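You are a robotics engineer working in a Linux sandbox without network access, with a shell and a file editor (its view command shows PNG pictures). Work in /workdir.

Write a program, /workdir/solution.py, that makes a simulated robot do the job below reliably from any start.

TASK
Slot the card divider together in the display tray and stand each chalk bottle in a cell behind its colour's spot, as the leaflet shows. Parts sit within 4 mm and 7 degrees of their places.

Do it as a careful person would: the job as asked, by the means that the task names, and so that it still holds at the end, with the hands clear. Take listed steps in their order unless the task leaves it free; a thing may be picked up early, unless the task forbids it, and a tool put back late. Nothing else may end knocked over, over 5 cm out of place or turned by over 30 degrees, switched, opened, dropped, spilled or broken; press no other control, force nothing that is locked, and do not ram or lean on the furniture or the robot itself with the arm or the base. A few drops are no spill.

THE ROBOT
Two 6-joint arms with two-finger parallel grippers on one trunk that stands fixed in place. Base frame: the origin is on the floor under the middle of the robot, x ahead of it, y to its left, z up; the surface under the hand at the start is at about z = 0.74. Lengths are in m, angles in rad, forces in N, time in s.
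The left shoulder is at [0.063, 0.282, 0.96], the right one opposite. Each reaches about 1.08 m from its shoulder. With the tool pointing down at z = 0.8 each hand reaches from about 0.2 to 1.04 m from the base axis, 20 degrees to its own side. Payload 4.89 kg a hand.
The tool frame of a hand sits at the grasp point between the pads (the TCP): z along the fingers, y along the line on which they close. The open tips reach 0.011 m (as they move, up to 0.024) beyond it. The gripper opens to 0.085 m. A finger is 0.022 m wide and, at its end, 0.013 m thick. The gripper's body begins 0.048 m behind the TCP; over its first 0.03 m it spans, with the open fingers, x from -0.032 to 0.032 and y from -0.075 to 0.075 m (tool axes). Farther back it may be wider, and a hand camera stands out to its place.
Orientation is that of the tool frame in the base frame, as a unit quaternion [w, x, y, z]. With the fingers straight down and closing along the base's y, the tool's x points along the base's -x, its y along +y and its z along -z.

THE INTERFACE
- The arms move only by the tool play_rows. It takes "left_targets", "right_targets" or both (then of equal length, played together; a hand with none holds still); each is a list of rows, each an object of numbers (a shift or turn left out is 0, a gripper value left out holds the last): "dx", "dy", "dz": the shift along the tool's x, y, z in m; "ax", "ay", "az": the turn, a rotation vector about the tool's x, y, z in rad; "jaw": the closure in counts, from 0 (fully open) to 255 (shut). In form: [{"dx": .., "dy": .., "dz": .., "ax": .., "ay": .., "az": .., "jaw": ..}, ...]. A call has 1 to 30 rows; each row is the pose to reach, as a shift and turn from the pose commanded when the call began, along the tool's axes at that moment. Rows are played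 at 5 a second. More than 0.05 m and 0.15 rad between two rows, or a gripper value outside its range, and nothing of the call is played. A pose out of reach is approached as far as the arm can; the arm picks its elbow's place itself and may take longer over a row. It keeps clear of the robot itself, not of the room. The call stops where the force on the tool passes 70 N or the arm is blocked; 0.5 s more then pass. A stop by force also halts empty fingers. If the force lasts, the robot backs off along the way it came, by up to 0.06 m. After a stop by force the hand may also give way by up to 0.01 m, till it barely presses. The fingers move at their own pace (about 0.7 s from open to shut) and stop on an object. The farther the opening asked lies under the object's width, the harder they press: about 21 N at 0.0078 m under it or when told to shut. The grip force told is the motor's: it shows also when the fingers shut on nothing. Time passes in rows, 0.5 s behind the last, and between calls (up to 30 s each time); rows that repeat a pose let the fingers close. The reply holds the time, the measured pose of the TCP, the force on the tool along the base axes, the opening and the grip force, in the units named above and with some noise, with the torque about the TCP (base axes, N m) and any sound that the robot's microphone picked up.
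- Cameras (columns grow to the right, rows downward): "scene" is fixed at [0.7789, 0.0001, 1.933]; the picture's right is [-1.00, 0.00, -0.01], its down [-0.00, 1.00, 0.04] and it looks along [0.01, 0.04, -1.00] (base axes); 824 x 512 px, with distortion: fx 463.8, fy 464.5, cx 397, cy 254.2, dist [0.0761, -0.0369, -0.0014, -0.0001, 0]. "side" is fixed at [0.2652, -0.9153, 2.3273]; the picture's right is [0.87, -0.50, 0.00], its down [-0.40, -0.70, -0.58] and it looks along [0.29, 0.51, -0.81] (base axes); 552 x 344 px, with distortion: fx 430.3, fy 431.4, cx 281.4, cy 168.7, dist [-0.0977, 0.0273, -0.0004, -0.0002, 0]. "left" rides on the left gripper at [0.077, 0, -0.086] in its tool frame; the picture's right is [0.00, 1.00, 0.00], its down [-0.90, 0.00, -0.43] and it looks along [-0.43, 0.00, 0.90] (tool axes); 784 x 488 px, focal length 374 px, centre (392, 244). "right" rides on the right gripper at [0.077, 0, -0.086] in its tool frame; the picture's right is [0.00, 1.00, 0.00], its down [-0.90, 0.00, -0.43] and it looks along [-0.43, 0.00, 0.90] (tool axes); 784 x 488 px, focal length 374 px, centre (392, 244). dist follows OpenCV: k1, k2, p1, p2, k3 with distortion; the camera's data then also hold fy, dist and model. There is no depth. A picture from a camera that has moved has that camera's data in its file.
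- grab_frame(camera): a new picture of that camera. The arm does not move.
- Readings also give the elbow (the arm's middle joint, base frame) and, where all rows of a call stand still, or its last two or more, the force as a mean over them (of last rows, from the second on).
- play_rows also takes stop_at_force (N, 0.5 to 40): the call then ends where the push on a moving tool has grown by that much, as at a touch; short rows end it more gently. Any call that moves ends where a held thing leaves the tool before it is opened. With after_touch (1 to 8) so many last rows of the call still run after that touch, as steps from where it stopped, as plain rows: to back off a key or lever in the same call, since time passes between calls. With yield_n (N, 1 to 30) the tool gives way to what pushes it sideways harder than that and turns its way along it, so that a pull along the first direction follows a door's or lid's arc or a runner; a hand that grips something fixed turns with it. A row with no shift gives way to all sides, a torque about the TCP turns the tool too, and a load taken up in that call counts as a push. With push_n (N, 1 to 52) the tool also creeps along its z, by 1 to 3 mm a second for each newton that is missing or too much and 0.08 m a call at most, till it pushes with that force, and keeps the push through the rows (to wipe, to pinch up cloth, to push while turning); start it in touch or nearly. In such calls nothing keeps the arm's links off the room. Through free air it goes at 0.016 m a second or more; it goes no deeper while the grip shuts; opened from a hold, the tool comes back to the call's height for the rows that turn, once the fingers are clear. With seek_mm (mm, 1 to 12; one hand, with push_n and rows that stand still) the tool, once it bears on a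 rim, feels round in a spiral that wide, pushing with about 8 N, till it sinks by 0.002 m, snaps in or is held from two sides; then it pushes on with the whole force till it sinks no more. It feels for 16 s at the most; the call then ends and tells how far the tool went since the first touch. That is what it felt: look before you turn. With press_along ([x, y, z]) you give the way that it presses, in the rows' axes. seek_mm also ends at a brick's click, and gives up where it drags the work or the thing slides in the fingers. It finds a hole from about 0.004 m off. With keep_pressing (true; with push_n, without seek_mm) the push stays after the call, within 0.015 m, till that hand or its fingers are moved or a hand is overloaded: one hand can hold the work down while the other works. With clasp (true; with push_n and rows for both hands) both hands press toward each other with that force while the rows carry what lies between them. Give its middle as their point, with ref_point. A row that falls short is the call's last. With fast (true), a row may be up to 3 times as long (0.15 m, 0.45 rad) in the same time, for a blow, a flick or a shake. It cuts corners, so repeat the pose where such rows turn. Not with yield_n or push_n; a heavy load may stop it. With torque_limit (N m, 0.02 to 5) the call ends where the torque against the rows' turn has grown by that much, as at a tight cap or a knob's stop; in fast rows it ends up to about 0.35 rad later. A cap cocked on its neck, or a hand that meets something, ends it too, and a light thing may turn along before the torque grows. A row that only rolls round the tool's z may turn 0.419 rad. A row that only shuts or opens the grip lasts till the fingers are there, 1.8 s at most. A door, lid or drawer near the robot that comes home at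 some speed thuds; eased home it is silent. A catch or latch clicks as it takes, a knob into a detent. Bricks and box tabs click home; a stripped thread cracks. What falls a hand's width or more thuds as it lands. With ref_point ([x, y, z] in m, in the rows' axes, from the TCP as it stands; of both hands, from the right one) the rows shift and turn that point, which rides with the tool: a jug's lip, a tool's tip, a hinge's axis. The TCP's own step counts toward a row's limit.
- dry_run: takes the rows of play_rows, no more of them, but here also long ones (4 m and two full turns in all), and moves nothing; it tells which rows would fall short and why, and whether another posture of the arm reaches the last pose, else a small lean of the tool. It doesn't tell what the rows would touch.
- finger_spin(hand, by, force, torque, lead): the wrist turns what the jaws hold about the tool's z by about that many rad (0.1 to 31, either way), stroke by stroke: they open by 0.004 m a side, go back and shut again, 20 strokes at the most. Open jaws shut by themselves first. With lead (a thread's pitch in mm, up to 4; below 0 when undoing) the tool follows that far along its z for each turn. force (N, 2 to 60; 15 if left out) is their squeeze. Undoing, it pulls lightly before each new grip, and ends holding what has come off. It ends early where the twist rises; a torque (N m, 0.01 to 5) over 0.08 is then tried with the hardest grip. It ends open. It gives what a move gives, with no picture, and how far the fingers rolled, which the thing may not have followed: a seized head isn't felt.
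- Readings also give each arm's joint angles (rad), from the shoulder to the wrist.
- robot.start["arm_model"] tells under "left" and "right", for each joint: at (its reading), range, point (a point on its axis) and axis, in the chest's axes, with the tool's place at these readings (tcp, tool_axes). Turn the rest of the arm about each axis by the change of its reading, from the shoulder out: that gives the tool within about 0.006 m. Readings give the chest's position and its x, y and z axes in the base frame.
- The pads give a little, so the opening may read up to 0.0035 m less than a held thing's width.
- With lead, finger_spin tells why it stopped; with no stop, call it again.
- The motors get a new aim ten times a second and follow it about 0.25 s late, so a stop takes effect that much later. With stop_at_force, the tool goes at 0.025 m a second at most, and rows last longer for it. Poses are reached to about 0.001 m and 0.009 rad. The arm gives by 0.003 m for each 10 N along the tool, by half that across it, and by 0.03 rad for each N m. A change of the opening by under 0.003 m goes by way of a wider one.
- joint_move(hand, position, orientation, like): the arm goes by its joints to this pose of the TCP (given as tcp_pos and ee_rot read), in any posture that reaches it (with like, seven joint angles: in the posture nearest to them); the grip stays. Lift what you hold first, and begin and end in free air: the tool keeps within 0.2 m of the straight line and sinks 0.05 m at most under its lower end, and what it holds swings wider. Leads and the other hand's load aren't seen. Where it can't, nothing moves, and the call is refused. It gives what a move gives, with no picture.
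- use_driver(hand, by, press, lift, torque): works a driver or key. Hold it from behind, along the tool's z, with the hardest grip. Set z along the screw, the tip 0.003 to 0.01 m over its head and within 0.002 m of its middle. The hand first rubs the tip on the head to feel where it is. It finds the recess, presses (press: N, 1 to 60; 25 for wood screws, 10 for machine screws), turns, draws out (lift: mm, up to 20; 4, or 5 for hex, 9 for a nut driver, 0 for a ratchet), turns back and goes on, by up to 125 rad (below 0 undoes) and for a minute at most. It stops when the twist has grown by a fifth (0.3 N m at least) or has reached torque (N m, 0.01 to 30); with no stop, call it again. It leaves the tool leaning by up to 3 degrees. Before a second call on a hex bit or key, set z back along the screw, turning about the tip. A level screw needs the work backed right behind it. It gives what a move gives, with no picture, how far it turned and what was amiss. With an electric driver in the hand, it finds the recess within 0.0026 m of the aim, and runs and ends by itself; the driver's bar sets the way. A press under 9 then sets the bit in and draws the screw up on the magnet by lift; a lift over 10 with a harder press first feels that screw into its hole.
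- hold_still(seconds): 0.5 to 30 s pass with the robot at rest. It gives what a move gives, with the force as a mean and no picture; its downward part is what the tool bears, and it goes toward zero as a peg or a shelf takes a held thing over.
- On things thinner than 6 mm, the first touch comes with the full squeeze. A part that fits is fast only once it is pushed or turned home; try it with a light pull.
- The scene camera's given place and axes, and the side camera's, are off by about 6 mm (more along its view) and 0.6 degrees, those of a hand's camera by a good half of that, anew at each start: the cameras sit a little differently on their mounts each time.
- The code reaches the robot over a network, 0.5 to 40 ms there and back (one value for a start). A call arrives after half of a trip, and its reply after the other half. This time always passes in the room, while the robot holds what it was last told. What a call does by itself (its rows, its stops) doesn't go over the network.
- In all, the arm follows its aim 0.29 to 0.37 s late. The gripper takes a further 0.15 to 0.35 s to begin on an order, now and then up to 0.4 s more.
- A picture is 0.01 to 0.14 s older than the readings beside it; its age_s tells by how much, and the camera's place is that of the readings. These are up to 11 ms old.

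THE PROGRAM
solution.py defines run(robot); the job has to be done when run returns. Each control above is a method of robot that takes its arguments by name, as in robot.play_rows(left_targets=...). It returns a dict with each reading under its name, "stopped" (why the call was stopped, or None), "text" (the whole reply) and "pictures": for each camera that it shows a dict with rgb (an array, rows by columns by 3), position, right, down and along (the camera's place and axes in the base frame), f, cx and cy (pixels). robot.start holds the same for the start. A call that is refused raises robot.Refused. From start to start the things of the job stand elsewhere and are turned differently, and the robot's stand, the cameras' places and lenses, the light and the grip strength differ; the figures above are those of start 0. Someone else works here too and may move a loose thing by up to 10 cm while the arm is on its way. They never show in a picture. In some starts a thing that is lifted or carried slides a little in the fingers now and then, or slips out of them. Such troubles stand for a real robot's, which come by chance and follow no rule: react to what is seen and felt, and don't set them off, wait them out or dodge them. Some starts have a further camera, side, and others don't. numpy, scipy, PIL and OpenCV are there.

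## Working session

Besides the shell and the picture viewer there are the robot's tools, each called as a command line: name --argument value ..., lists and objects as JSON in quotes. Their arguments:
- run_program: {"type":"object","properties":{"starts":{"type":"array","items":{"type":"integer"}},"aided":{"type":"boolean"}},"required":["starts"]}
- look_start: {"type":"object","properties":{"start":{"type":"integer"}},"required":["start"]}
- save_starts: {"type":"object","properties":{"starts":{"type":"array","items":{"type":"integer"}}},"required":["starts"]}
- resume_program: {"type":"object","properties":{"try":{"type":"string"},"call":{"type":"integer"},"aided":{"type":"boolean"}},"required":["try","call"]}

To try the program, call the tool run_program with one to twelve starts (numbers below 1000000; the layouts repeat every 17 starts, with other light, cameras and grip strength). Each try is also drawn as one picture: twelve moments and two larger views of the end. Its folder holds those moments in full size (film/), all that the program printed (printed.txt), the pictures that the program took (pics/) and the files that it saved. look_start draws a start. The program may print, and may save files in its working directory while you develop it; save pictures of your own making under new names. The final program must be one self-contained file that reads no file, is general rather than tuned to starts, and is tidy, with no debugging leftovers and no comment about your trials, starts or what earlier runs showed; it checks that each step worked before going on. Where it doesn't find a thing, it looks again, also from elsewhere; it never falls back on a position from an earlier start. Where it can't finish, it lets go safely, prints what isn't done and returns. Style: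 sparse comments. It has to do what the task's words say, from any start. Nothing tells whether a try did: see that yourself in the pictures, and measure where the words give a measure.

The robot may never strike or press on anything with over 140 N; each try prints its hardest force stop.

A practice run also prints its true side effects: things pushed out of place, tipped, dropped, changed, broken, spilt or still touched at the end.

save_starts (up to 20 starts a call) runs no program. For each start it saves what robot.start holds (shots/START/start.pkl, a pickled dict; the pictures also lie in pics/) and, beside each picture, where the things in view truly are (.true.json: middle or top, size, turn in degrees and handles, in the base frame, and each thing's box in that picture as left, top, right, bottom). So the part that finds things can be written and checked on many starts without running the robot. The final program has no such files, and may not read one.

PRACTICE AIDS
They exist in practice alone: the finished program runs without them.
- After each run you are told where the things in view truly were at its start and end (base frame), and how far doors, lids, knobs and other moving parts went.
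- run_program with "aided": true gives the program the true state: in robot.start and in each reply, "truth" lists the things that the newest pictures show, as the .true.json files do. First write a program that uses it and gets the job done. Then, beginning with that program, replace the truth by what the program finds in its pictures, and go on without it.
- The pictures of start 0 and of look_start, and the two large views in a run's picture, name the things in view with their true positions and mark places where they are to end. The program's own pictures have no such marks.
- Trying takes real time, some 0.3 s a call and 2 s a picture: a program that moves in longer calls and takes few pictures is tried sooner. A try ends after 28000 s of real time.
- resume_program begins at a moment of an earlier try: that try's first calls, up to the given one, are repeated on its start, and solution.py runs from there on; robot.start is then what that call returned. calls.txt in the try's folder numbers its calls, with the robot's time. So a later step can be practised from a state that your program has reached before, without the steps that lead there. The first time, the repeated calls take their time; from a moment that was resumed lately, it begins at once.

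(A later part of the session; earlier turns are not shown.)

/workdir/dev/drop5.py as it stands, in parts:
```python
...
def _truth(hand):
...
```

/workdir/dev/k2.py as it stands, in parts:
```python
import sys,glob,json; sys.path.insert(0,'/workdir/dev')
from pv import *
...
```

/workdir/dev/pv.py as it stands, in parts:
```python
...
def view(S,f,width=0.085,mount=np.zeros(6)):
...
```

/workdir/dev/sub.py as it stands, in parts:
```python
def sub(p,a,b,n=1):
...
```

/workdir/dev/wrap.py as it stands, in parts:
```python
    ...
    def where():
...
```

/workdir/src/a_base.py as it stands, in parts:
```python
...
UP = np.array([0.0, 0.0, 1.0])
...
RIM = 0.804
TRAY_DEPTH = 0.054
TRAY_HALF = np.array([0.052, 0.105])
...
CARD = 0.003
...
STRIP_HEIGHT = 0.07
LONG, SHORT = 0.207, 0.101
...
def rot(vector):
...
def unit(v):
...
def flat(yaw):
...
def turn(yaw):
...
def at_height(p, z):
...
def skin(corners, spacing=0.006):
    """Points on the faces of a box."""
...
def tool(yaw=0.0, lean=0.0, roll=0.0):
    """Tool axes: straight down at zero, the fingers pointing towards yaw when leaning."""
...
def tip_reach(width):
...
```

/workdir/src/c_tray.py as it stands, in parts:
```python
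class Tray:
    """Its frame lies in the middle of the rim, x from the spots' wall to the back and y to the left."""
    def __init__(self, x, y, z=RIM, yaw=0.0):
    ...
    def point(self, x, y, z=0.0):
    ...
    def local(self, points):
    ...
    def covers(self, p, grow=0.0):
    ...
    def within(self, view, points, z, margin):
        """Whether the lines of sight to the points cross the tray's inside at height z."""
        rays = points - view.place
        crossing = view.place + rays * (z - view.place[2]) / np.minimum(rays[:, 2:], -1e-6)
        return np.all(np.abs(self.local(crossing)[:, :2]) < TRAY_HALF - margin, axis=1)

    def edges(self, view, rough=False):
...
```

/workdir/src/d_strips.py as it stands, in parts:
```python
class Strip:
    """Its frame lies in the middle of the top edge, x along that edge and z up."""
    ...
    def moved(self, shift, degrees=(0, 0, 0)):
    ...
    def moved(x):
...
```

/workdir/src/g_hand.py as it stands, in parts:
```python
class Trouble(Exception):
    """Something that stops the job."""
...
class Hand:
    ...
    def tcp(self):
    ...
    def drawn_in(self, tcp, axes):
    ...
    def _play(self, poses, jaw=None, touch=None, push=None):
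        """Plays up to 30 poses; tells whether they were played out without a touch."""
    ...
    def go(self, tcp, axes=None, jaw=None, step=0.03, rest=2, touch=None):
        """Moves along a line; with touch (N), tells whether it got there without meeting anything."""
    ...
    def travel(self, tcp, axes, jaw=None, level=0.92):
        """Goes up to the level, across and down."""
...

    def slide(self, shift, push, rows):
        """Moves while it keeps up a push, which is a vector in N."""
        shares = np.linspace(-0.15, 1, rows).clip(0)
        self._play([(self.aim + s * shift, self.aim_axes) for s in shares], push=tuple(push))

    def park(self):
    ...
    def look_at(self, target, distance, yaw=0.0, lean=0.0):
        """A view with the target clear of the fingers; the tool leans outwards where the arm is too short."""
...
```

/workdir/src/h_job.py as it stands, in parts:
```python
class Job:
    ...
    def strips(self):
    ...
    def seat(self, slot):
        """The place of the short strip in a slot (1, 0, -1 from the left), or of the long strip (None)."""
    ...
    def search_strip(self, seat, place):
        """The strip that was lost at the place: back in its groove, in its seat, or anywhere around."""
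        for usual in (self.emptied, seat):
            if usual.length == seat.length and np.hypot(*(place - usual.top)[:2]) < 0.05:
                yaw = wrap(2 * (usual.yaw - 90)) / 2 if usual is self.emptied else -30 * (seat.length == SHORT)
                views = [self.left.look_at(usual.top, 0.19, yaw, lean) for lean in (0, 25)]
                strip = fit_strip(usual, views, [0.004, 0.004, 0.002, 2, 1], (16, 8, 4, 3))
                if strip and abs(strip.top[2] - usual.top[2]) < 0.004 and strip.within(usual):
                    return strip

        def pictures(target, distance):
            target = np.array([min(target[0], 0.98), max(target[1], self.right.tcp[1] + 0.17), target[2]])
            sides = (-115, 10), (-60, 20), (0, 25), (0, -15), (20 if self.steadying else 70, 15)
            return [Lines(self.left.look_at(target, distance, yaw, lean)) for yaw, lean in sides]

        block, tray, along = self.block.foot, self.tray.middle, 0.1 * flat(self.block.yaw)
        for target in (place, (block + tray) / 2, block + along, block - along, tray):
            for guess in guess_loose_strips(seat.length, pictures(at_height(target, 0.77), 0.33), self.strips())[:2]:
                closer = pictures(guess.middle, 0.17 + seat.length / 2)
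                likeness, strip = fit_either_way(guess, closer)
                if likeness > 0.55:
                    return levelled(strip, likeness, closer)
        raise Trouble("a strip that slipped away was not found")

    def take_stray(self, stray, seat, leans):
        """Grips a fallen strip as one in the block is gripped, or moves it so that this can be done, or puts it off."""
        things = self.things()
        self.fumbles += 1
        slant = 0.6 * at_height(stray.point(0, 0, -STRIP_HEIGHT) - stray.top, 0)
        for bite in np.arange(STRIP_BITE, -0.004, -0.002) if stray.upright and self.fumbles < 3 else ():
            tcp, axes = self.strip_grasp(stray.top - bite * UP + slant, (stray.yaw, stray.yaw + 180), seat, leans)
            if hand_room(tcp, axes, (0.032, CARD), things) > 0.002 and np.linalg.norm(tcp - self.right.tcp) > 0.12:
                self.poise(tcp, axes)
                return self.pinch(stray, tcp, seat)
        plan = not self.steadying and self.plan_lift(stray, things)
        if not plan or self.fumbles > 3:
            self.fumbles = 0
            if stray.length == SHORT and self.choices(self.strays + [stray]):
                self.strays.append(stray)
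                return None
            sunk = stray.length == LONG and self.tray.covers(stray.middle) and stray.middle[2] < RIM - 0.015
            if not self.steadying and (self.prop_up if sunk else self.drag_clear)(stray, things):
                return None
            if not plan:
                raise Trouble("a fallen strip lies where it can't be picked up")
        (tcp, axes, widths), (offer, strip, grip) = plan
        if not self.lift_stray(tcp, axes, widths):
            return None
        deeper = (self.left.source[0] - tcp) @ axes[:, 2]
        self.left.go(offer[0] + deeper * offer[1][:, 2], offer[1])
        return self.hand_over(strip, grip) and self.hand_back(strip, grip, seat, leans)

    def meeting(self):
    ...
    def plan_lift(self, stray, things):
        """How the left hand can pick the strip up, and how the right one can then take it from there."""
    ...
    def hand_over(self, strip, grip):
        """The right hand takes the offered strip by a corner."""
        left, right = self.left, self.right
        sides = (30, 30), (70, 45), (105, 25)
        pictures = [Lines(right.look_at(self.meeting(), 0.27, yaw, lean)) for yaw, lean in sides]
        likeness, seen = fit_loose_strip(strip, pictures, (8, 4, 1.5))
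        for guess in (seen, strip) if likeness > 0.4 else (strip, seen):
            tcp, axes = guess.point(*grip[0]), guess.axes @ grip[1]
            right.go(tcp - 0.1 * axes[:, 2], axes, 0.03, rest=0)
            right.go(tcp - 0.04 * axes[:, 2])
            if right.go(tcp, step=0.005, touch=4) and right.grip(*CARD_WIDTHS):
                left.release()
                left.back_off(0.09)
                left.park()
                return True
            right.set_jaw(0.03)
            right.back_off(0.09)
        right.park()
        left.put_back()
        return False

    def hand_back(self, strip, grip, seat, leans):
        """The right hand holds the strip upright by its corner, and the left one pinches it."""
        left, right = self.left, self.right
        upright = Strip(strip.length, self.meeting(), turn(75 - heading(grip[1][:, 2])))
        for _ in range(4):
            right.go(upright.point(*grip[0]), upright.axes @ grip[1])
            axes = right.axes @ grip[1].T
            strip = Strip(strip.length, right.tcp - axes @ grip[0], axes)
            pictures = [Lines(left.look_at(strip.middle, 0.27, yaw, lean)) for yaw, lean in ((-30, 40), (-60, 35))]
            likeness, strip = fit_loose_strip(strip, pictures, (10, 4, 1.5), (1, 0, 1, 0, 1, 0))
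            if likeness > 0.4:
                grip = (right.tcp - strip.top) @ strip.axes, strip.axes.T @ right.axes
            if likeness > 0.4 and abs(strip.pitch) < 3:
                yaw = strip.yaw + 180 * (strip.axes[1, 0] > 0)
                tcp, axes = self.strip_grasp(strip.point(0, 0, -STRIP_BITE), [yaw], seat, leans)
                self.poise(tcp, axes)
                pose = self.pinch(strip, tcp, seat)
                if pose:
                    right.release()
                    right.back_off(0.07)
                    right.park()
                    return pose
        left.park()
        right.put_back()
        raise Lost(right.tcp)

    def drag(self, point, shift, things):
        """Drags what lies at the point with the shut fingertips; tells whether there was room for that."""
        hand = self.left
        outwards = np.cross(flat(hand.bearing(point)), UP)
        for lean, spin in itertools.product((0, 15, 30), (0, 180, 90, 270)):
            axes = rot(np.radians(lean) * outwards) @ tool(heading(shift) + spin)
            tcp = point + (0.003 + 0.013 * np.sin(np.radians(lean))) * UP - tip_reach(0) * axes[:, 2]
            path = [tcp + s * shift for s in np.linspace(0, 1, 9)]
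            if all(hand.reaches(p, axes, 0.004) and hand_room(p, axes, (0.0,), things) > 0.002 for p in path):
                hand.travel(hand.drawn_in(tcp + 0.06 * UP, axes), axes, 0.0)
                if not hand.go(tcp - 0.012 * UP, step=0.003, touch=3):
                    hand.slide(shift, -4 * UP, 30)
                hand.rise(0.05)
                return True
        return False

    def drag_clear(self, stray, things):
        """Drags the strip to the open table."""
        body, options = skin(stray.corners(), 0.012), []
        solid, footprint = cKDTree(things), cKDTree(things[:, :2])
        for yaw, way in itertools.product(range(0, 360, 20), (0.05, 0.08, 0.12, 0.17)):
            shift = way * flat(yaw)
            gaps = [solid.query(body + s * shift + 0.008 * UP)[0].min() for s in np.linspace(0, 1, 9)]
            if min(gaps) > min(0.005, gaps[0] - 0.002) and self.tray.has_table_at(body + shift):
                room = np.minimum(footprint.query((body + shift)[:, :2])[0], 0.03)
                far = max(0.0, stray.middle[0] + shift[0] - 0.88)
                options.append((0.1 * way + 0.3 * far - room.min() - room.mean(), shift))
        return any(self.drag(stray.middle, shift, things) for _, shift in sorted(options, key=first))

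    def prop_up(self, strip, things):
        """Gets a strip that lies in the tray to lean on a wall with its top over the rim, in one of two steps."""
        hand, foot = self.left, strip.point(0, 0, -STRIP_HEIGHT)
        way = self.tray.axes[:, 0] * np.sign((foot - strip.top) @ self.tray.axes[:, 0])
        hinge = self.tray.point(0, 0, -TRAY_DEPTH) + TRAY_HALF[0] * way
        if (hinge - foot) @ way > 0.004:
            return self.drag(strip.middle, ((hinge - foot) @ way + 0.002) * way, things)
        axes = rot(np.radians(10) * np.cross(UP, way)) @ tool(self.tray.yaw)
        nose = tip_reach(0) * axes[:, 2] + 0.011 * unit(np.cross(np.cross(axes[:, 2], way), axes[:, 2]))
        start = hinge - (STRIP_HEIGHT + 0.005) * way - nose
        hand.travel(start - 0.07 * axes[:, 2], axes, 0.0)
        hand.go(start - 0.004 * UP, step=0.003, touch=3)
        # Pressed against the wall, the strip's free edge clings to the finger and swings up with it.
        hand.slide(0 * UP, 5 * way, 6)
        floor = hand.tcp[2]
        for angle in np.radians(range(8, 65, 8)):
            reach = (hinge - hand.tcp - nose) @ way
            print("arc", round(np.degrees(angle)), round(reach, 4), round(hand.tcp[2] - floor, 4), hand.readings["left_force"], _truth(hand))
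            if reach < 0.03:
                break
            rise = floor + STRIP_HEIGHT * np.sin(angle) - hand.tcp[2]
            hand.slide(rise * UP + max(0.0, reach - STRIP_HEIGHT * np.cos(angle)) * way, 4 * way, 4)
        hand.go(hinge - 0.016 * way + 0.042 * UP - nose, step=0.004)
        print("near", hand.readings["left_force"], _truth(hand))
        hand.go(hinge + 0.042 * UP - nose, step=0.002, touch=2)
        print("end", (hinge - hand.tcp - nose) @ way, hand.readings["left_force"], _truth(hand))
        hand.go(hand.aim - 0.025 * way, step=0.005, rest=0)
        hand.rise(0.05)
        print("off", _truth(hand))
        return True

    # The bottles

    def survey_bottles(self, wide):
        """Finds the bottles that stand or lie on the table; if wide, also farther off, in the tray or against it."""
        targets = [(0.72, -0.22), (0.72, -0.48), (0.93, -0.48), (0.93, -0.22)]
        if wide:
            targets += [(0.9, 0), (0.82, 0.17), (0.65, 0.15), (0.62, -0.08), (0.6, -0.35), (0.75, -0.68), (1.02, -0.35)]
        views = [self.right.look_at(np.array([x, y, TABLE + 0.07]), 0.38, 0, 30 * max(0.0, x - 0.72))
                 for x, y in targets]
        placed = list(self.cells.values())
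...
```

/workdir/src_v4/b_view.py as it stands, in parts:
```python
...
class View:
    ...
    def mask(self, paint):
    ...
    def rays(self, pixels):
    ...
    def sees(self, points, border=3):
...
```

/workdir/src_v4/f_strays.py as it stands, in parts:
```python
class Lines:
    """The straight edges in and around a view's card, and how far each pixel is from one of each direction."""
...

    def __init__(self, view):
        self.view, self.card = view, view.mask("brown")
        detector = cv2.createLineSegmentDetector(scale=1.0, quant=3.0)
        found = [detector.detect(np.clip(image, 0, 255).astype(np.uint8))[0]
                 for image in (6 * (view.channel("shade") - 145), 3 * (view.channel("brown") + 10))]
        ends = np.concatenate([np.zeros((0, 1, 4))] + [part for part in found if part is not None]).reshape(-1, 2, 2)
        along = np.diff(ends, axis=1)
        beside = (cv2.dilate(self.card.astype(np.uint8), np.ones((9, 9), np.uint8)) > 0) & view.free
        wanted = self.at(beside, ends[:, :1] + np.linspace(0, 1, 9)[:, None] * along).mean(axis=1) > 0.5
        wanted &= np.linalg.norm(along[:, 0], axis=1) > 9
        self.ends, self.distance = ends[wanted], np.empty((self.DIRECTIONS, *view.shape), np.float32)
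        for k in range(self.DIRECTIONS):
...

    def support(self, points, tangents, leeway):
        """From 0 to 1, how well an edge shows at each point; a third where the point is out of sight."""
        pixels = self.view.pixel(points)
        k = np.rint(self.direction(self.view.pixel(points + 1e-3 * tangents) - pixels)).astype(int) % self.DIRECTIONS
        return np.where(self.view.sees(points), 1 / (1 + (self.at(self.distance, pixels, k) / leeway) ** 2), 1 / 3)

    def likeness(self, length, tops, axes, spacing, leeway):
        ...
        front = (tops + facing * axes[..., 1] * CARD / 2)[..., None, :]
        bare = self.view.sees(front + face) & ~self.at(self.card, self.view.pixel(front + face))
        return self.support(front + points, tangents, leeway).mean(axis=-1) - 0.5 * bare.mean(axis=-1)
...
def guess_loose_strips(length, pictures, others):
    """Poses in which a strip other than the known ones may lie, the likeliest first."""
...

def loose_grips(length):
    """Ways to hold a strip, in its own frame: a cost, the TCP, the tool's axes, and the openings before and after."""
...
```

```bash
cd /workdir; cat dev/sub.py; python3 - <<'EOF'
import sys; sys.path.insert(0,'/workdir/dev')
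from sub import sub
sub('src/f_strays.py','''    def __init__(self, view):
        self.view, self.card = view, view.mask("brown")
''','''    def __init__(self, view, tray):
        self.view, self.tray, self.card = view, tray, view.mask("brown")
''')
sub('src/f_strays.py','''    def support(self, points, tangents, leeway):
''','''    def sees(self, points):
        return self.view.sees(points) & ~self.tray.hides(self.view, points)

    def support(self, points, tangents, leeway):
''')
sub('src/f_strays.py','return np.where(self.view.sees(points), 1 /','return np.where(self.sees(points), 1 /')
sub('src/f_strays.py','bare = self.view.sees(front + face)','bare = self.sees(front + face)')
sub('src/f_strays.py','''def loose_grips(length):''','''def find_sunk_strip(tray, pictures):
    """The long strip if it has gone over inside the tray, where it can only lean on a wall or lie flat."""
    guesses = []
    for side, gap in itertools.product((1, -1), np.arange(0, 2 * TRAY_HALF[0], 0.002)):
        on_rim = np.hypot(gap, TRAY_DEPTH) < STRIP_HEIGHT
        tilt = np.arctan2(gap, TRAY_DEPTH) if on_rim else np.arcsin(min(1.0, gap / STRIP_HEIGHT))
        axes = turn(tray.yaw + 90 * side) @ rot([tilt, 0, 0])
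        strip = Strip(LONG, tray.point(side * (TRAY_HALF[0] - gap), 0, -TRAY_DEPTH), axes)
        strip = strip.moved((0, CARD / 2, STRIP_HEIGHT))
        guesses.append((np.mean([p.likeness(LONG, strip.top, axes, 0.004, 3) for p in pictures]), strip))
    likeness, strip = max(guesses, key=first)
    return strip if likeness > 0.55 else None


def loose_grips(length):''')
sub('src/c_tray.py','''        crossing = view.place + rays * (z - view.place[2]) / np.minimum(rays[:, 2:], -1e-6)
        return np.all(np.abs(self.local(crossing)[:, :2]) < TRAY_HALF - margin, axis=1)
''','''        crossing = view.place + rays * (z - view.place[2]) / np.minimum(rays[..., 2:], -1e-6)
        return np.all(np.abs(self.local(crossing)[..., :2]) < TRAY_HALF - margin, axis=-1)

    def hides(self, view, points):
        """Whether the points lie in the tray and behind a wall."""
        inside = np.all(np.abs(self.local(points)[..., :2]) < TRAY_HALF + 0.001, axis=-1) & (points[..., 2] < RIM)
        return inside & ~self.within(view, points, RIM, 0)
''')
sub('src/h_job.py','[Lines(self.left.look_at(target, distance, yaw, lean)) for','[Lines(self.left.look_at(target, distance, yaw, lean), self.tray) for')
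sub('src/h_job.py','[Lines(right.look_at(self.meeting(), 0.27, yaw, lean)) for','[Lines(right.look_at(self.meeting(), 0.27, yaw, lean), self.tray) for')
sub('src/h_job.py','''            pictures = [Lines(left.look_at(strip.middle, 0.27, yaw, lean)) for yaw, lean in ((-30, 40), (-60, 35))]
''','''            pictures = [Lines(left.look_at(strip.middle, 0.27, *side), self.tray) for side in ((-30, 40), (-60, 35))]
''')
sub('src/h_job.py','''            for guess in guess_loose_strips(seat.length, pictures(at_height(target, 0.77), 0.33), self.strips())[:2]:
''','''            wide = pictures(at_height(target, 0.77), 0.33)
            if seat.length == LONG and self.tray.covers(target, 0.05) and (strip := find_sunk_strip(self.tray, wide)):
                return strip
            for guess in guess_loose_strips(seat.length, wide, self.strips())[:2]:
''')
sub('src/h_job.py','''        plan = not self.steadying and self.plan_lift(stray, things)
''','''        foot = stray.point(0, 0, -STRIP_HEIGHT)
        if stray.length == LONG and self.tray.covers(foot, 0.002) and foot[2] < self.tray.floor + 0.005:
            self.fumbles = 0
            self.prop_up(stray, things)
            return None
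        plan = not self.steadying and self.plan_lift(stray, things)
''')
sub('src/h_job.py','''            sunk = stray.length == LONG and self.tray.covers(stray.middle) and stray.middle[2] < RIM - 0.015
            if not self.steadying and (self.prop_up if sunk else self.drag_clear)(stray, things):
''','''            if not self.steadying and self.drag_clear(stray, things):
''')
sub('src/h_job.py','''    def drag(self, point, shift, things):
        """Drags what lies at the point with the shut fingertips; tells whether there was room for that."""
        hand = self.left
''','''    def drag(self, hand, point, shift, things):
        """Drags what lies at the point with the shut fingertips; tells whether there was room for that."""
''')
sub('src/h_job.py','any(self.drag(stray.middle, shift, things)','any(self.drag(self.left, stray.middle, shift, things)')
s=open('/workdir/src/h_job.py').read()
a=s.index('    def prop_up('); b=s.index('    # The bottles')
s=s[:a]+'''    def prop_up(self, strip, things):
        """Takes the long strip that has gone over in the tray a step towards leaning steeply on a wall."""
        hand = self.left if self.tray.middle[1] > 0 else self.right
        self.left.park()
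        foot, lying = strip.point(0, 0, -STRIP_HEIGHT), strip.axes[2, 2] < 0.45
        way = self.tray.axes[:, 0] * np.sign((strip.top - foot) @ self.tray.axes[:, 0]) * (-1 if lying else 1)
        corner = self.tray.point(0, 0, -TRAY_DEPTH) + TRAY_HALF[0] * way
        gap = (corner - foot) @ way
        if lying and gap > 0.005:
            self.drag(hand, foot + (strip.top - foot) / 4, (gap + 0.002) * way, things)
            return hand.park()
        axes = rot(np.radians(8 if lying else -5) * np.cross(UP, way)) @ tool(self.tray.yaw)
        nose = tip_reach(0) * axes[:, 2] + 0.011 * unit(np.cross(np.cross(axes[:, 2], way), axes[:, 2]))
        start = corner - (gap + lying * STRIP_HEIGHT + 0.005) * way - nose
        hand.travel(hand.drawn_in(start - 0.08 * axes[:, 2], axes), axes, 0.0)
        hand.go(start - 0.004 * UP, step=0.003, touch=3)
        print("down", hand.tcp - start, _truth(hand))
        if lying:
            self.swing_up(hand, corner - nose, way)
        else:
            hand.go(corner - 0.011 * way + 0.003 * UP - nose, step=0.002, touch=4)
        print("end", (corner - hand.tcp - nose) @ way, hand.readings[hand.side + "_force"], _truth(hand))
        hand.go(hand.aim - 0.025 * way, step=0.005, rest=0)
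        print("off", _truth(hand))
        return hand.park()

    def swing_up(self, hand, corner, way):
        """Pressed into the corner, the lying strip clings to the finger with its free edge and rises with it."""
        hand.slide(0 * UP, 5 * way, 6)
        floor = hand.tcp[2]
        for angle in np.radians(range(8, 65, 8)):
            reach = (corner - hand.tcp) @ way
            print("arc", round(np.degrees(angle)), round(reach, 4), round(hand.tcp[2] - floor, 4), hand.readings[hand.side + "_force"], _truth(hand))
            if reach < 0.03:
                break
            rise = floor + STRIP_HEIGHT * np.sin(angle) - hand.tcp[2]
            hand.slide(rise * UP + max(0.0, reach - STRIP_HEIGHT * np.cos(angle)) * way, 4 * way, 4)
        hand.go(corner - 0.016 * way + 0.042 * UP, step=0.004)
        print("near", hand.readings[hand.side + "_force"], _truth(hand))
        hand.go(corner + 0.042 * UP, step=0.002, touch=2)

'''+s[b:]
open('/workdir/src/h_job.py','w').write(s)
EOF
./build.sh dev drop5
```

```text
def sub(p,a,b,n=1):
    p='/workdir/'+p
    s=open(p).read(); assert s.count(a)==n,(p,a,s.count(a)); open(p,'w').write(s.replace(a,b))
```

run_program --starts '[2,7,11]' --aided true

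```text
start 2: the program ran to its end; ended at 572 s after 175 calls; force stops 0; side effects: none; picture: runs/046_start2/film.png
truly, at the start (base frame, m): long divider strip middle [0.942, 0.278, 0.783], turned -107.0 degrees; short divider strip middle [0.784, 0.326, 0.783], turned -107.0 degrees; short divider strip middle [0.837, 0.31, 0.783], turned -107.0 degrees; short divider strip middle [0.889, 0.294, 0.783], turned -107.0 degrees; red chalk bottle middle [0.794, -0.386, 0.795], turned 148.0 degrees; red chalk bottle middle [0.678, -0.389, 0.795], turned -8.0 degrees; yellow chalk bottle middle [0.71, -0.222, 0.795], turned -87.0 degrees; yellow chalk bottle middle [0.883, -0.358, 0.795], turned -95.0 degrees; blue chalk bottle middle [0.79, -0.229, 0.795], turned 46.0 degrees; blue chalk bottle middle [0.777, -0.309, 0.795], turned 93.0 degrees; green chalk bottle middle [0.922, -0.219, 0.795], turned -149.0 degrees; green chalk bottle middle [0.673, -0.304, 0.795], turned -15.0 degrees; display tray middle [0.79, 0.0, 0.775], turned -90.0 degrees; grooved block middle [0.863, 0.302, 0.752], turned -107.0 degrees
truly, at the end (base frame, m): long divider strip middle [0.79, 0.0, 0.785], turned 90.0 degrees; short divider strip middle [0.79, 0.054, 0.785], turned 0.0 degrees; short divider strip middle [0.836, 0.31, 0.783], turned -107.0 degrees; short divider strip middle [0.889, 0.294, 0.783], turned -107.0 degrees; red chalk bottle middle [0.794, -0.386, 0.795], turned 148.0 degrees; red chalk bottle middle [0.678, -0.389, 0.795], turned -8.0 degrees; yellow chalk bottle middle [0.71, -0.222, 0.795], turned -87.0 degrees; yellow chalk bottle middle [0.883, -0.358, 0.795], turned -95.0 degrees; blue chalk bottle middle [0.79,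 -0.229, 0.795], turned 46.0 degrees; blue chalk bottle middle [0.777, -0.309, 0.795], turned 93.0 degrees; green chalk bottle middle [0.922, -0.219, 0.795], turned -149.0 degrees; green chalk bottle middle [0.673, -0.304, 0.795], turned -15.0 degrees; grooved block middle [0.863, 0.302, 0.752], turned -107.0 degrees
DROPPED [([0.75, -0.001, 0.783], 90.0, 24)]
search prop! search
Not finished: practice ends here. Still to place: 2 of the 4 strips and 8 of the 8 bottles.

start 7: the program ran to its end; ended at 2072 s after 619 calls; force stops 0; side effects: none; picture: runs/046_start7/film.png
truly, at the start (base frame, m): long divider strip middle [0.9, 0.141, 0.783], turned -108.0 degrees; short divider strip middle [0.743, 0.191, 0.783], turned -108.0 degrees; short divider strip middle [0.795, 0.174, 0.783], turned -108.0 degrees; short divider strip middle [0.848, 0.157, 0.783], turned -108.0 degrees; red chalk bottle middle [0.844, -0.527, 0.795], turned 142.0 degrees; red chalk bottle middle [0.662, -0.485, 0.795], turned 9.0 degrees; yellow chalk bottle middle [0.643, -0.335, 0.795], turned -95.0 degrees; yellow chalk bottle middle [0.843, -0.4, 0.795], turned -55.0 degrees; blue chalk bottle middle [0.735, -0.319, 0.795], turned 34.0 degrees; blue chalk bottle middle [0.741, -0.4, 0.795], turned 82.0 degrees; green chalk bottle middle [0.909, -0.286, 0.795], turned 41.0 degrees; green chalk bottle middle [0.66, -0.41, 0.795], turned -43.0 degrees; grooved block middle [0.822, 0.166, 0.752], turned -108.0 degrees; display tray middle [0.74, -0.1, 0.775], turned -90.0 degrees
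truly, at the end (base frame, m): long divider strip middle [0.756, -0.099, 0.751], turned -90.0 degrees; short divider strip middle [0.744, 0.19, 0.783], turned -108.0 degrees; short divider strip middle [0.797, 0.174, 0.783], turned -108.0 degrees; short divider strip middle [0.849, 0.157, 0.783], turned -108.0 degrees; red chalk bottle middle [0.844, -0.527, 0.795], turned 142.0 degrees; red chalk bottle middle [0.662, -0.485, 0.795], turned 9.0 degrees; yellow chalk bottle middle [0.643, -0.335, 0.795], turned -95.0 degrees; yellow chalk bottle middle [0.843, -0.4, 0.795], turned -55.0 degrees; blue chalk bottle middle [0.735, -0.319, 0.795], turned 34.0 degrees; blue chalk bottle middle [0.741, -0.4, 0.795], turned 82.0 degrees; green chalk bottle middle [0.909, -0.286, 0.795], turned 41.0 degrees; green chalk bottle middle [0.66, -0.41, 0.795], turned -43.0 degrees
truly, parts that move: small brown carton right bottom flap turns from 90 (shut) to 0 (open) degrees: -0 at the start, -0 to -0 on the way, -0 at the end; small brown carton right wall turns from 90 (shut) to 0 (open) degrees: 2 at the start, 2 to 2 on the way, 2 at the end; small brown carton back bottom flap turns from 90 (shut) to 0 (open) degrees: 0 at the start, 0 to 0 on the way, 0 at the end; small brown carton back wall turns from 90 (shut) to 0 (open) degrees: 178 at the start, 178 to 178 on the way, 178 at the end; small brown carton right top flap turns from 90 (shut) to 0 (open) degrees: -0 at the start, -0 to -0 on the way, -0 at the end; small brown carton back top flap turns from 90 (shut) to 0 (open) degrees: 0 at the start, 0 to 0 on the way, 0 at the end
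LOST 104.1 call 39 set_long_strip/carry_strip [0.9011 0.1441 0.9155]
DROPPED [([0.724, -0.099, 0.751], -90.0, 90)]
search search prop! search prop! search prop! search prop! search prop! search prop! search prop! search prop! search prop! search prop! search prop! search prop!
Not finished: a strip could not be brought to its place. Still to place: 4 of the 4 strips and 8 of the 8 bottles.

start 11: the program ran to its end; ended at 1326 s after 376 calls; force stops 0; side effects: none; picture: runs/046_start11/film.png
truly, at the start (base frame, m): long divider strip middle [0.959, 0.239, 0.783], turned -65.0 degrees; short divider strip middle [0.81, 0.17, 0.783], turned -65.0 degrees; short divider strip middle [0.859, 0.193, 0.783], turned -65.0 degrees; short divider strip middle [0.909, 0.216, 0.783], turned -65.0 degrees; red chalk bottle middle [0.878, -0.489, 0.795], turned 140.0 degrees; red chalk bottle middle [0.789, -0.539, 0.795], turned 6.0 degrees; yellow chalk bottle middle [0.676, -0.282, 0.795], turned -118.0 degrees; yellow chalk bottle middle [0.867, -0.411, 0.795], turned 75.0 degrees; blue chalk bottle middle [0.766, -0.315, 0.795], turned 32.0 degrees; blue chalk bottle middle [0.786, -0.443, 0.795], turned 105.0 degrees; green chalk bottle middle [0.948, -0.328, 0.795], turned -166.0 degrees; green chalk bottle middle [0.703, -0.409, 0.795], turned -37.0 degrees; display tray middle [0.79, -0.1, 0.775], turned -90.0 degrees; grooved block middle [0.884, 0.204, 0.752], turned -65.0 degrees
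truly, at the end (base frame, m): long divider strip middle [0.797, -0.1, 0.751], turned -90.0 degrees; short divider strip middle [0.81, 0.17, 0.783], turned -65.0 degrees; short divider strip middle [0.859, 0.193, 0.783], turned -65.0 degrees; short divider strip middle [0.909, 0.216, 0.783], turned -65.0 degrees; red chalk bottle middle [0.878, -0.489, 0.795], turned 140.0 degrees; red chalk bottle middle [0.789, -0.539, 0.795], turned 6.0 degrees; yellow chalk bottle middle [0.676, -0.282, 0.795], turned -118.0 degrees; yellow chalk bottle middle [0.867, -0.411, 0.795], turned 75.0 degrees; blue chalk bottle middle [0.766, -0.315, 0.795], turned 32.0 degrees; blue chalk bottle middle [0.786, -0.443, 0.795], turned 105.0 degrees; green chalk bottle middle [0.948, -0.328, 0.795], turned -166.0 degrees; green chalk bottle middle [0.703, -0.409, 0.795], turned -37.0 degrees
truly, parts that move: small brown carton right bottom flap turns from 90 (shut) to 0 (open) degrees: -0 at the start, -0 to -0 on the way, -0 at the end; small brown carton right wall turns from 90 (shut) to 0 (open) degrees: 2 at the start, 2 to 2 on the way, 2 at the end; small brown carton back bottom flap turns from 90 (shut) to 0 (open) degrees: 0 at the start, 0 to 0 on the way, 0 at the end; small brown carton back wall turns from 90 (shut) to 0 (open) degrees: 178 at the start, 178 to 178 on the way, 178 at the end
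DROPPED [([0.797, -0.1, 0.751], -90.0, 90)]
search prop! search prop! search prop! search prop! search prop! search prop! search prop! search prop! search prop! search prop! search prop! search prop! search prop!
Not finished: a strip could not be brought to its place. Still to place: 4 of the 4 strips and 8 of the 8 bottles.
```

```bash
cd /workdir; for s in 2 7 11; do echo == $s; grep -v "^TEXT\|^>> search\|^<< prop" runs/046_start$s/log.txt | sed "s/('short.*//; s/set_long_strip.carry_strip.//" | cut -c1-220 | sed -n '4,42p'; done
```

```text
== 2
MOVED 118.0 feel_down long divider strip [0.768, -0.001, 0.839] [0.75, -0.001, 0.783] 90.0 90.0 24 R [0.6207, -0.4503, 1.0405] L [0.7791, 0.0018, 0.8705]
DROPPED call 47 [([0.75, -0.001, 0.783], 90.0, 24)]
<< search_strip call 63 Strip(207 mid [ 0.7481 -0.0002  0.783 ] yaw -90 pitch 0 tilt 22) [('long ', [0.75, -0.001, 0.783], 90.0, 24), 
>> prop_up call 63 (Strip(207 mid [ 0.7481 -0.0002  0.783 ] yaw -90 pitch 0 tilt 22), array)
STOP 178.7 take_stray/prop_up stopped in row 29 (right hand): the force on the t L [0.6194, 0.4488, 1.0397] R [0.7795, -0.0003, 0.7745]
down [ 0.0001 -0.0001  0.0016] [([0.749, -0.001, 0.782], 90.0, 24)]
MOVED 181.7 take_stray/prop_up long divider strip [0.75, -0.001, 0.783] [0.742, -0.001, 0.785] 90.0 90.0 10 R [0.7622, -0.001, 0.7756] L [0.6194, 0.4488, 1.0397]
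end 0.011215446569821982 [0.0, -0.1, 0.2] [([0.742, -0.001, 0.785], 90.0, 10)]
off [([0.742, -0.001, 0.785], 90.0, 10)]
<< search_strip call 125 Strip(207 mid [ 0.743  -0.0002  0.7847] yaw -90 pitch 0 tilt 10) [('long ', [0.742, -0.001, 0.785], 90.0, 10), 
call 130 take_stray/pinch grip True 0.0035
grip 463.8 long divider strip 0.0035 20.8 [-90.  20.  -0.] [11.5  0.  45.1]
call 133 feel aim [0.7899 0.0034 0.8281] thing ([0.79, 0.0, 0.885], 90.0, 0, [0.85, 0.92]) tcp [0.7904 0.0037 0.9318]
STOP 476.8 feel_down/feel_down stopped in row 28 (left hand): the force on the to L [0.7896, 0.0039, 0.8314] R [0.6187, -0.4486, 1.0409]
   felt True calls 1 above 0.0033 [0.2, 0.0, 0.5]
call 141 set_long_strip grip True 0.0027
grip 493.8 long divider strip 0.0027 20.0 [90.  0.  0.] [-84.7  -0.3  36.1]
STRIP None [ -0.3   0.2  -0.  -89.8  -0. ] true (array([0.1, 0.2, 0. ]), 90.0, 0)
call 156 set_short_strip/carry_strip/take_strip/pinch grip True 0.0027
grip 523.7 short divider strip 0.0027 20.2 [-107.    0.    0.] [-1.9  0.4 34.5]
call 159 feel set_short_strip/carry_strip/lower aim [0.7883 0.053  0.8673] thing ([0.791, 0.052, 0.885], 0.0, 0, [0.85, 0.92]) tcp [0.7893 0.052  0.9199]
   felt True calls 1 above 0.0008 [-0.6, -0.5, 0.9]
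call 161 feel set_short_strip/carry_strip/lower aim [0.7881 0.0529 0.8473] thing ([0.79, 0.053, 0.834], 0.0, 0, [0.798, 0.869]) tcp [0.7877 0.0526 0.8681]
   felt True calls 1 above 0.0008 [0.1, 0.7, -1.1]
MOVED 543.8 set_short_strip short divider strip [0.791, 0.054, 0.814] [0.79, 0.054, 0.785] 0.0 0.0 0 R [0.7897, -0.085, 0.821] L [0.7891, 0.054, 0.8481]
STOP 551.2 set_short_strip/press stopped in row 14 (left hand): the force on the to L [0.7892, 0.0522, 0.8438] R [0.7897, -0.0851, 0.821]
Not finished: practice ends here. Still to place: 2 of the 4 strips and 8 of the 8 bottles.
aim errors [0.7767 0.8433 0.7993] [1.719  2.085  1.9769] cpu 215 clock 572.3 calls 175 pics 50
== 7
SLID 104.1 after 2.5 s dz 0.098 long divider strip [  1.8  -1.  -97.9] [0.902, 0.14, 0.783] -108.0 3 [0.748, 0.818] 0.0
LOST 104.1 call 39 [0.9011 0.1441 0.9155]
<< search_strip call 45 Strip(207 mid [0.9031 0.14   0.7832] yaw -107 pitch 0 tilt 0) [('long ', [0.902, 0.14, 0.783], -108.0, 3), 
call 49 take_stray/pinch grip True 0.0034
grip 126.5 long divider strip 0.0034 30.5 [-107.   20.   -0.] [ 6.7  0.  34.3]
call 52 feel aim [ 0.7399 -0.0954  0.8154] thing ([0.74, -0.101, 0.884], -90.0, 0, [0.849, 0.92]) tcp [ 0.7401 -0.0959  0.9187]
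MOVED 137.7 feel_down long divider strip [0.755, -0.099, 0.83] [0.724, -0.099, 0.751] -90.0 -90.0 90 R [0.6202, -0.4502, 1.0395] L [0.75, -0.0944, 0.8642]
DROPPED call 57 [([0.724, -0.099, 0.751], -90.0, 90)]
<< search_strip call 73 Strip(207 mid [ 0.7289 -0.0999  0.7517] yaw -90 pitch 0 tilt 90) [('long ', [0.724, -0.099, 0.751], -90.0, 90), 
>> prop_up call 73 (Strip(207 mid [ 0.7289 -0.0999  0.7517] yaw -90 pitch 0 tilt 90), array)
STOP 197.3 take_stray/prop_up/drag stopped in row 24 (right hand): the force on the t L [0.6195, 0.4502, 1.0396] R [0.7393, -0.1007, 0.779]
MOVED 204.0 take_stray/prop_up/drag long divider strip [0.724, -0.099, 0.751] [0.731, -0.099, 0.751] -90.0 -90.0 90 R [0.7688, -0.1005, 0.7787] L [0.6193, 0.4502, 1.0397]
<< search_strip call 125 Strip(207 mid [ 0.7309 -0.0999  0.7517] yaw -90 pitch 0 tilt 90) [('long ', [0.731, -0.099, 0.751], -90.0, 90), 
>> prop_up call 125 (Strip(207 mid [ 0.7309 -0.0999  0.7517] yaw -90 pitch 0 tilt 90), array)
STOP 386.0 take_stray/prop_up/drag stopped in row 23 (right hand): the force on the t L [0.6202, 0.4494, 1.0408] R [0.7416, -0.1009, 0.7789]
MOVED 392.7 take_stray/prop_up/drag long divider strip [0.731, -0.099, 0.751] [0.737, -0.099, 0.751] -90.0 -90.0 90 R [0.7694, -0.1003, 0.7787] L [0.6201, 0.4494, 1.0409]
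<< search_strip call 176 Strip(207 mid [ 0.7369 -0.0999  0.7517] yaw -90 pitch 0 tilt 90) [('long ', [0.737, -0.099, 0.751], -90.0, 90), 
>> prop_up call 176 (Strip(207 mid [ 0.7369 -0.0999  0.7517] yaw -90 pitch 0 tilt 90), array)
STOP 579.0 take_stray/prop_up/drag stopped in row 23 (right hand): the force on the t L [0.6201, 0.4505, 1.0405] R [0.7498, -0.1022, 0.7789]
MOVED 585.8 take_stray/prop_up/drag long divider strip [0.737, -0.099, 0.751] [0.743, -0.099, 0.751] -90.0 -90.0 90 R [0.7702, -0.1017, 0.7787] L [0.6201, 0.4505, 1.0406]
<< search_strip call 227 Strip(207 mid [ 0.7429 -0.0999  0.7517] yaw -90 pitch 0 tilt 90) [('long ', [0.743, -0.099, 0.751], -90.0, 90), 
>> prop_up call 227 (Strip(207 mid [ 0.7429 -0.0999  0.7517] yaw -90 pitch 0 tilt 90), array)
STOP 756.6 take_stray/prop_up/drag stopped in row 23 (right hand): the force on the t L [0.6195, 0.45, 1.0392] R [0.7548, -0.1013, 0.7789]
<< search_strip call 256 Strip(207 mid [ 0.7469 -0.0999  0.7517] yaw -90 pitch 0 tilt 90) [('long ', [0.747, -0.099, 0.751], -90.0, 90), 
>> prop_up call 256 (Strip(207 mid [ 0.7469 -0.0999  0.7517] yaw -90 pitch 0 tilt 90), array)
STOP 873.4 take_stray/prop_up/drag stopped in row 23 (right hand): the force on the t L [0.6202, 0.4493, 1.0398] R [0.7578, -0.1007, 0.7788]
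MOVED 880.1 take_stray/prop_up/drag long divider strip [0.743, -0.099, 0.751] [0.75, -0.099, 0.751] -90.0 -89.0 90 R [0.7694, -0.1003, 0.7787] L [0.6201, 0.4493, 1.0398]
<< search_strip call 307 Strip(207 mid [ 0.7509 -0.0999  0.7517] yaw -90 pitch 0 tilt 90) [('long ', [0.75, -0.099, 0.751], -89.0, 90), 
>> prop_up call 307 (Strip(207 mid [ 0.7509 -0.0999  0.7517] yaw -90 pitch 0 tilt 90), array)
STOP 1062.5 take_stray/prop_up/drag stopped in row 23 (right hand): the force on the t L [0.6192, 0.449, 1.0393] R [0.7617, -0.1017, 0.779]
<< search_strip call 358 Strip(207 mid [ 0.7529 -0.0999  0.7517] yaw -90 pitch 0 tilt 90) [('long ', [0.752, -0.099, 0.751], -89.0, 90), 
>> prop_up call 358 (Strip(207 mid [ 0.7529 -0.0999  0.7517] yaw -90 pitch 0 tilt 90), array)
STOP 1246.3 take_stray/prop_up stopped in row 29 (right hand): the force on the t L [0.6203, 0.45, 1.0397] R [0.7057, -0.0995, 0.7753]
down [ 0.0004  0.0004 -0.0002] [([0.751, -0.099, 0.751], -89.0, 90)]
MOVED 1248.2 take_stray/prop_up/swing_up long divider strip [0.75, -0.099, 0.751] [0.757, -0.099, 0.751] -89.0 -90.0 90 R [0.7139, -0.0994, 0.775] L [0.6204, 0.4499, 1.0396]
arc 8 0.0704 0.0 [0.2, 0.2, 0.9] [([0.757, -0.099, 0.751], -90.0, 90)]
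MOVED 1249.7 take_stray/prop_up/swing_up long divider strip [0.757, -0.099, 0.751] [0.758, -0.099, 0.756] -90.0 -90.0 83 R [0.7154, -0.0992, 0.7839] L [0.6202, 0.4499, 1.0397]
arc 16 0.0689 0.0089 [-5.2, -0.1, 0.4] [([0.758, -0.099, 0.756], -90.0, 83)]
MOVED 1251.2 take_stray/prop_up/swing_up long divider strip [0.758, -0.099, 0.756] [0.759, -0.099, 0.762] -90.0 -90.0 73 R [0.7173, -0.0992, 0.7955] L [0.6203, 0.4499, 1.0397]
== 11
call 41 feel aim [ 0.7898 -0.0956  0.8141] thing ([0.79, -0.1, 0.858], -90.0, 1, [0.822, 0.894]) tcp [ 0.7902 -0.096   0.9177]
MOVED 111.7 feel_down long divider strip [0.763, -0.1, 0.825] [0.797, -0.1, 0.751] -90.0 -90.0 90 R [0.621, -0.4501, 1.0401] L [0.7758, -0.0953, 0.8833]
DROPPED call 46 [([0.797, -0.1, 0.751], -90.0, 90)]
<< search_strip call 62 Strip(207 mid [ 0.7968 -0.1001  0.7517] yaw 90 pitch 0 tilt 90) [('long ', [0.797, -0.1, 0.751], -90.0, 90), 
>> prop_up call 62 (Strip(207 mid [ 0.7968 -0.1001  0.7517] yaw 90 pitch 0 tilt 90), array)
<< search_strip call 108 Strip(207 mid [ 0.7968 -0.1001  0.7517] yaw 90 pitch 0 tilt 90) [('long ', [0.797, -0.1, 0.751], -90.0, 90), 
>> prop_up call 108 (Strip(207 mid [ 0.7968 -0.1001  0.7517] yaw 90 pitch 0 tilt 90), array)
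<< search_strip call 131 Strip(207 mid [ 0.7968 -0.1001  0.7517] yaw 90 pitch 0 tilt 90) [('long ', [0.797, -0.1, 0.751], -90.0, 90), 
>> prop_up call 131 (Strip(207 mid [ 0.7968 -0.1001  0.7517] yaw 90 pitch 0 tilt 90), array)
<< search_strip call 154 Strip(207 mid [ 0.7968 -0.1001  0.7517] yaw 90 pitch 0 tilt 90) [('long ', [0.797, -0.1, 0.751], -90.0, 90), 
>> prop_up call 154 (Strip(207 mid [ 0.7968 -0.1001  0.7517] yaw 90 pitch 0 tilt 90), array)
<< search_strip call 177 Strip(207 mid [ 0.7968 -0.1001  0.7517] yaw 90 pitch 0 tilt 90) [('long ', [0.797, -0.1, 0.751], -90.0, 90), 
>> prop_up call 177 (Strip(207 mid [ 0.7968 -0.1001  0.7517] yaw 90 pitch 0 tilt 90), array)
<< search_strip call 200 Strip(207 mid [ 0.7968 -0.1001  0.7517] yaw 90 pitch 0 tilt 90) [('long ', [0.797, -0.1, 0.751], -90.0, 90), 
>> prop_up call 200 (Strip(207 mid [ 0.7968 -0.1001  0.7517] yaw 90 pitch 0 tilt 90), array)
<< search_strip call 223 Strip(207 mid [ 0.7968 -0.1001  0.7517] yaw 90 pitch 0 tilt 90) [('long ', [0.797, -0.1, 0.751], -90.0, 90), 
>> prop_up call 223 (Strip(207 mid [ 0.7968 -0.1001  0.7517] yaw 90 pitch 0 tilt 90), array)
<< search_strip call 246 Strip(207 mid [ 0.7968 -0.1001  0.7517] yaw 90 pitch 0 tilt 90) [('long ', [0.797, -0.1, 0.751], -90.0, 90), 
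>> prop_up call 246 (Strip(207 mid [ 0.7968 -0.1001  0.7517] yaw 90 pitch 0 tilt 90), array)
<< search_strip call 269 Strip(207 mid [ 0.7968 -0.1001  0.7517] yaw 90 pitch 0 tilt 90) [('long ', [0.797, -0.1, 0.751], -90.0, 90), 
>> prop_up call 269 (Strip(207 mid [ 0.7968 -0.1001  0.7517] yaw 90 pitch 0 tilt 90), array)
<< search_strip call 292 Strip(207 mid [ 0.7968 -0.1001  0.7517] yaw 90 pitch 0 tilt 90) [('long ', [0.797, -0.1, 0.751], -90.0, 90), 
>> prop_up call 292 (Strip(207 mid [ 0.7968 -0.1001  0.7517] yaw 90 pitch 0 tilt 90), array)
<< search_strip call 315 Strip(207 mid [ 0.7968 -0.1001  0.7517] yaw 90 pitch 0 tilt 90) [('long ', [0.797, -0.1, 0.751], -90.0, 90), 
>> prop_up call 315 (Strip(207 mid [ 0.7968 -0.1001  0.7517] yaw 90 pitch 0 tilt 90), array)
<< search_strip call 349 Strip(207 mid [ 0.7968 -0.1001  0.7517] yaw 90 pitch 0 tilt 90) [('long ', [0.797, -0.1, 0.751], -90.0, 90), 
>> prop_up call 349 (Strip(207 mid [ 0.7968 -0.1001  0.7517] yaw 90 pitch 0 tilt 90), array)
<< search_strip call 372 Strip(207 mid [ 0.7968 -0.1001  0.7517] yaw 90 pitch 0 tilt 90) [('long ', [0.797, -0.1, 0.751], -90.0, 90), 
>> prop_up call 372 (Strip(207 mid [ 0.7968 -0.1001  0.7517] yaw 90 pitch 0 tilt 90), array)
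Not finished: a strip could not be brought to its place. Still to place: 4 of the 4 strips and 8 of the 8 bottles.
aim errors [0.3887 0.3655 0.453 ] [0.9039 0.8772 1.2446] cpu 556 clock 1325.6 calls 376 pics 157
```

```bash
cd /workdir; for s in 7; do echo == $s; grep -v "^TEXT\|^>> search\|^<< prop\|^MOVED" runs/046_start$s/log.txt | sed "s/('short.*//; s/set_long_strip.carry_strip.//" | cut -c1-180 | sed -n '31,62p'; done; grep "^TEXT" runs/046_start7/log.txt | cut -c1-260 | sed -n '1,6p'
```

```text
== 7
STOP 1246.3 take_stray/prop_up stopped in row 29 (right hand): the force on the t L [0.6203, 0.45, 1.0397] R [0.7057, -0.0995, 0.7753]
down [ 0.0004  0.0004 -0.0002] [([0.751, -0.099, 0.751], -89.0, 90)]
arc 8 0.0704 0.0 [0.2, 0.2, 0.9] [([0.757, -0.099, 0.751], -90.0, 90)]
arc 16 0.0689 0.0089 [-5.2, -0.1, 0.4] [([0.758, -0.099, 0.756], -90.0, 83)]
arc 24 0.067 0.0205 [-1.3, -0.5, 0.8] [([0.759, -0.099, 0.762], -90.0, 73)]
arc 32 0.0643 0.0283 [-0.7, 0.2, 0.5] [([0.76, -0.099, 0.766], -90.0, 66)]
arc 40 0.0604 0.0367 [0.0, 0.4, 0.4] [([0.761, -0.099, 0.767], -90.0, 64)]
arc 48 0.0494 0.0448 [-0.1, 1.2, 0.2] [([0.756, -0.099, 0.751], -90.0, 90)]
arc 56 0.0422 0.0523 [0.2, -0.4, -0.5] [([0.756, -0.099, 0.751], -90.0, 90)]
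arc 64 0.0343 0.0582 [-1.2, 0.3, 1.1] [([0.756, -0.099, 0.751], -90.0, 90)]
near [-1.6, -0.2, 0.4] [([0.756, -0.099, 0.751], -90.0, 90)]
end 4.240367896383886e-05 [-1.0, 0.4, -0.1] [([0.756, -0.099, 0.753], -90.0, 89)]
off [([0.756, -0.099, 0.751], -90.0, 90)]
<< search_strip call 397 Strip(207 mid [ 0.7549 -0.0998  0.7517] yaw -90 pitch 0 tilt 90) [('long ', [0.756, -0.099, 0.751], -90.0, 90), 
>> prop_up call 397 (Strip(207 mid [ 0.7549 -0.0998  0.7517] yaw -90 pitch 0 tilt 90), array)
STOP 1378.1 take_stray/prop_up stopped in row 30 (right hand): the force on the t L [0.6212, 0.4497, 1.0406] R [0.7081, -0.0985, 0.7752]
down [ 0.0008  0.0014 -0.0003] [([0.756, -0.099, 0.751], -90.0, 90)]
arc 8 0.0694 0.0 [-3.7, -0.8, 0.3] [([0.758, -0.099, 0.751], -90.0, 90)]
arc 16 0.069 0.0095 [-2.4, -0.2, 0.4] [([0.758, -0.099, 0.756], -90.0, 82)]
arc 24 0.067 0.0196 [-2.1, 0.8, 0.1] [([0.759, -0.099, 0.761], -90.0, 74)]
arc 32 0.0644 0.0284 [-0.4, 0.0, 0.6] [([0.76, -0.099, 0.766], -90.0, 66)]
arc 40 0.06 0.0371 [-0.5, -0.7, 0.1] [([0.762, -0.099, 0.77], -90.0, 58)]
arc 48 0.0546 0.0449 [-0.5, 0.6, -0.6] [([0.756, -0.099, 0.751], -90.0, 90)]
arc 56 0.0432 0.052 [0.5, -0.7, 0.1] [([0.756, -0.099, 0.751], -90.0, 90)]
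arc 64 0.0348 0.0577 [-0.6, -0.1, 0.5] [([0.756, -0.099, 0.751], -90.0, 90)]
near [0.4, 0.9, 0.6] [([0.756, -0.099, 0.751], -90.0, 90)]
end 0.00014276825893418422 [-0.4, -0.4, 0.5] [([0.755, -0.099, 0.752], -90.0, 89)]
off [([0.756, -0.099, 0.751], -90.0, 90)]
<< search_strip call 436 Strip(207 mid [ 0.7549 -0.0998  0.7517] yaw -90 pitch 0 tilt 90) [('long ', [0.756, -0.099, 0.751], -90.0, 90), 
>> prop_up call 436 (Strip(207 mid [ 0.7549 -0.0998  0.7517] yaw -90 pitch 0 tilt 90), array)
STOP 1509.2 take_stray/prop_up stopped in row 29 (right hand): the force on the t L [0.6191, 0.4495, 1.0408] R [0.7079, -0.1005, 0.7751]
down [ 0.0006 -0.0006 -0.0004] [([0.756, -0.099, 0.751], -90.0, 90)]
```

```bash
cd /workdir; python3 - <<'EOF'
import sys; sys.path.insert(0,'/workdir/dev')
from sub import sub
sub('src/g_hand.py','''    def slide(self, shift, push, rows):
        """Moves while it keeps up a push, which is a vector in N."""
        shares = np.linspace(-0.15, 1, rows).clip(0)
        self._play([(self.aim + s * shift, self.aim_axes) for s in shares], push=tuple(push))
''','''    def slide(self, shifts, push):
        """Moves by way of up to 26 shifts while it keeps up a push, which is a vector in N."""
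        self._play([(self.aim + shift, self.aim_axes) for shift in [0 * UP] * 4 + list(shifts)], push=tuple(push))
''')
sub('src/h_job.py','hand.slide(shift, -4 * UP, 30)','hand.slide(np.linspace(0, shift, 26), -4 * UP)')
EOF
cat > dev/pivot.py <<'EOF'


def _truth(hand):
    return [(t["centre"], t["yaw"], t["tilt"]) for t in hand.robot.state["r"]["truth"] if "long" in t["name"]]


def _swing(top, force, lag):
    def swing_up(self, hand, corner, way):
        hand.slide([], force * way)
        arc = [STRIP_HEIGHT * (np.sin(a) * UP + (1 - np.cos(a)) * way) for a in np.radians(np.linspace(0, top, 16))]
        end = (STRIP_HEIGHT - 0.008) * way + 0.045 * UP
        hand.slide(arc + list(np.linspace(arc[-1], end, 11)[1:]) * lag, force * way)
        print("arc", (corner - hand.tcp) @ way, hand.tcp[2] - corner[2], hand.readings[hand.side + "_force"], _truth(hand))
        if not lag:
            hand.go(corner + 0.045 * UP, step=0.002, touch=3)
    return swing_up


def _do(self):
    self.tray = Tray(0.74, -0.1)
    hand = self.right
    for variant in VARIANTS:
        Job.swing_up = _swing(*variant)
        hand.look_at(self.tray.middle, 0.3)
        (c, yaw, tilt), = _truth(hand)
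        if tilt < 80:
            hand.travel(self.tray.point(0.075, 0, 0.07), tool(), 0.0)
            hand.go(self.tray.point(0.075, 0, 0.028))
            hand.go(self.tray.point(0.035, 0, 0.028), step=0.004)
            hand.rise(0.05)
            hand.look_at(self.tray.middle, 0.3)
            (c, yaw, tilt), = _truth(hand)
            print("toppled", c, tilt)
            if tilt < 80:
                break
        axes = turn(90) @ rot([-np.pi / 2, 0, 0])
        strip = Strip(LONG, np.array(c) + 0.035 * axes[:, 2], axes)
        print("VARIANT", variant)
        self.prop_up(strip, self.tray.skin())
        hand.robot.state["events"].append("%s %s" % (variant, _truth(hand)))
    raise Trouble("practice ends here")


Job.do = _do
VARIANTS = [(40, 4, 1), (55, 4, 1), (45, 4, 0), (55, 8, 1), (30, 6, 1)]
EOF
./build.sh dev pivot
```

```text
(no output)
```

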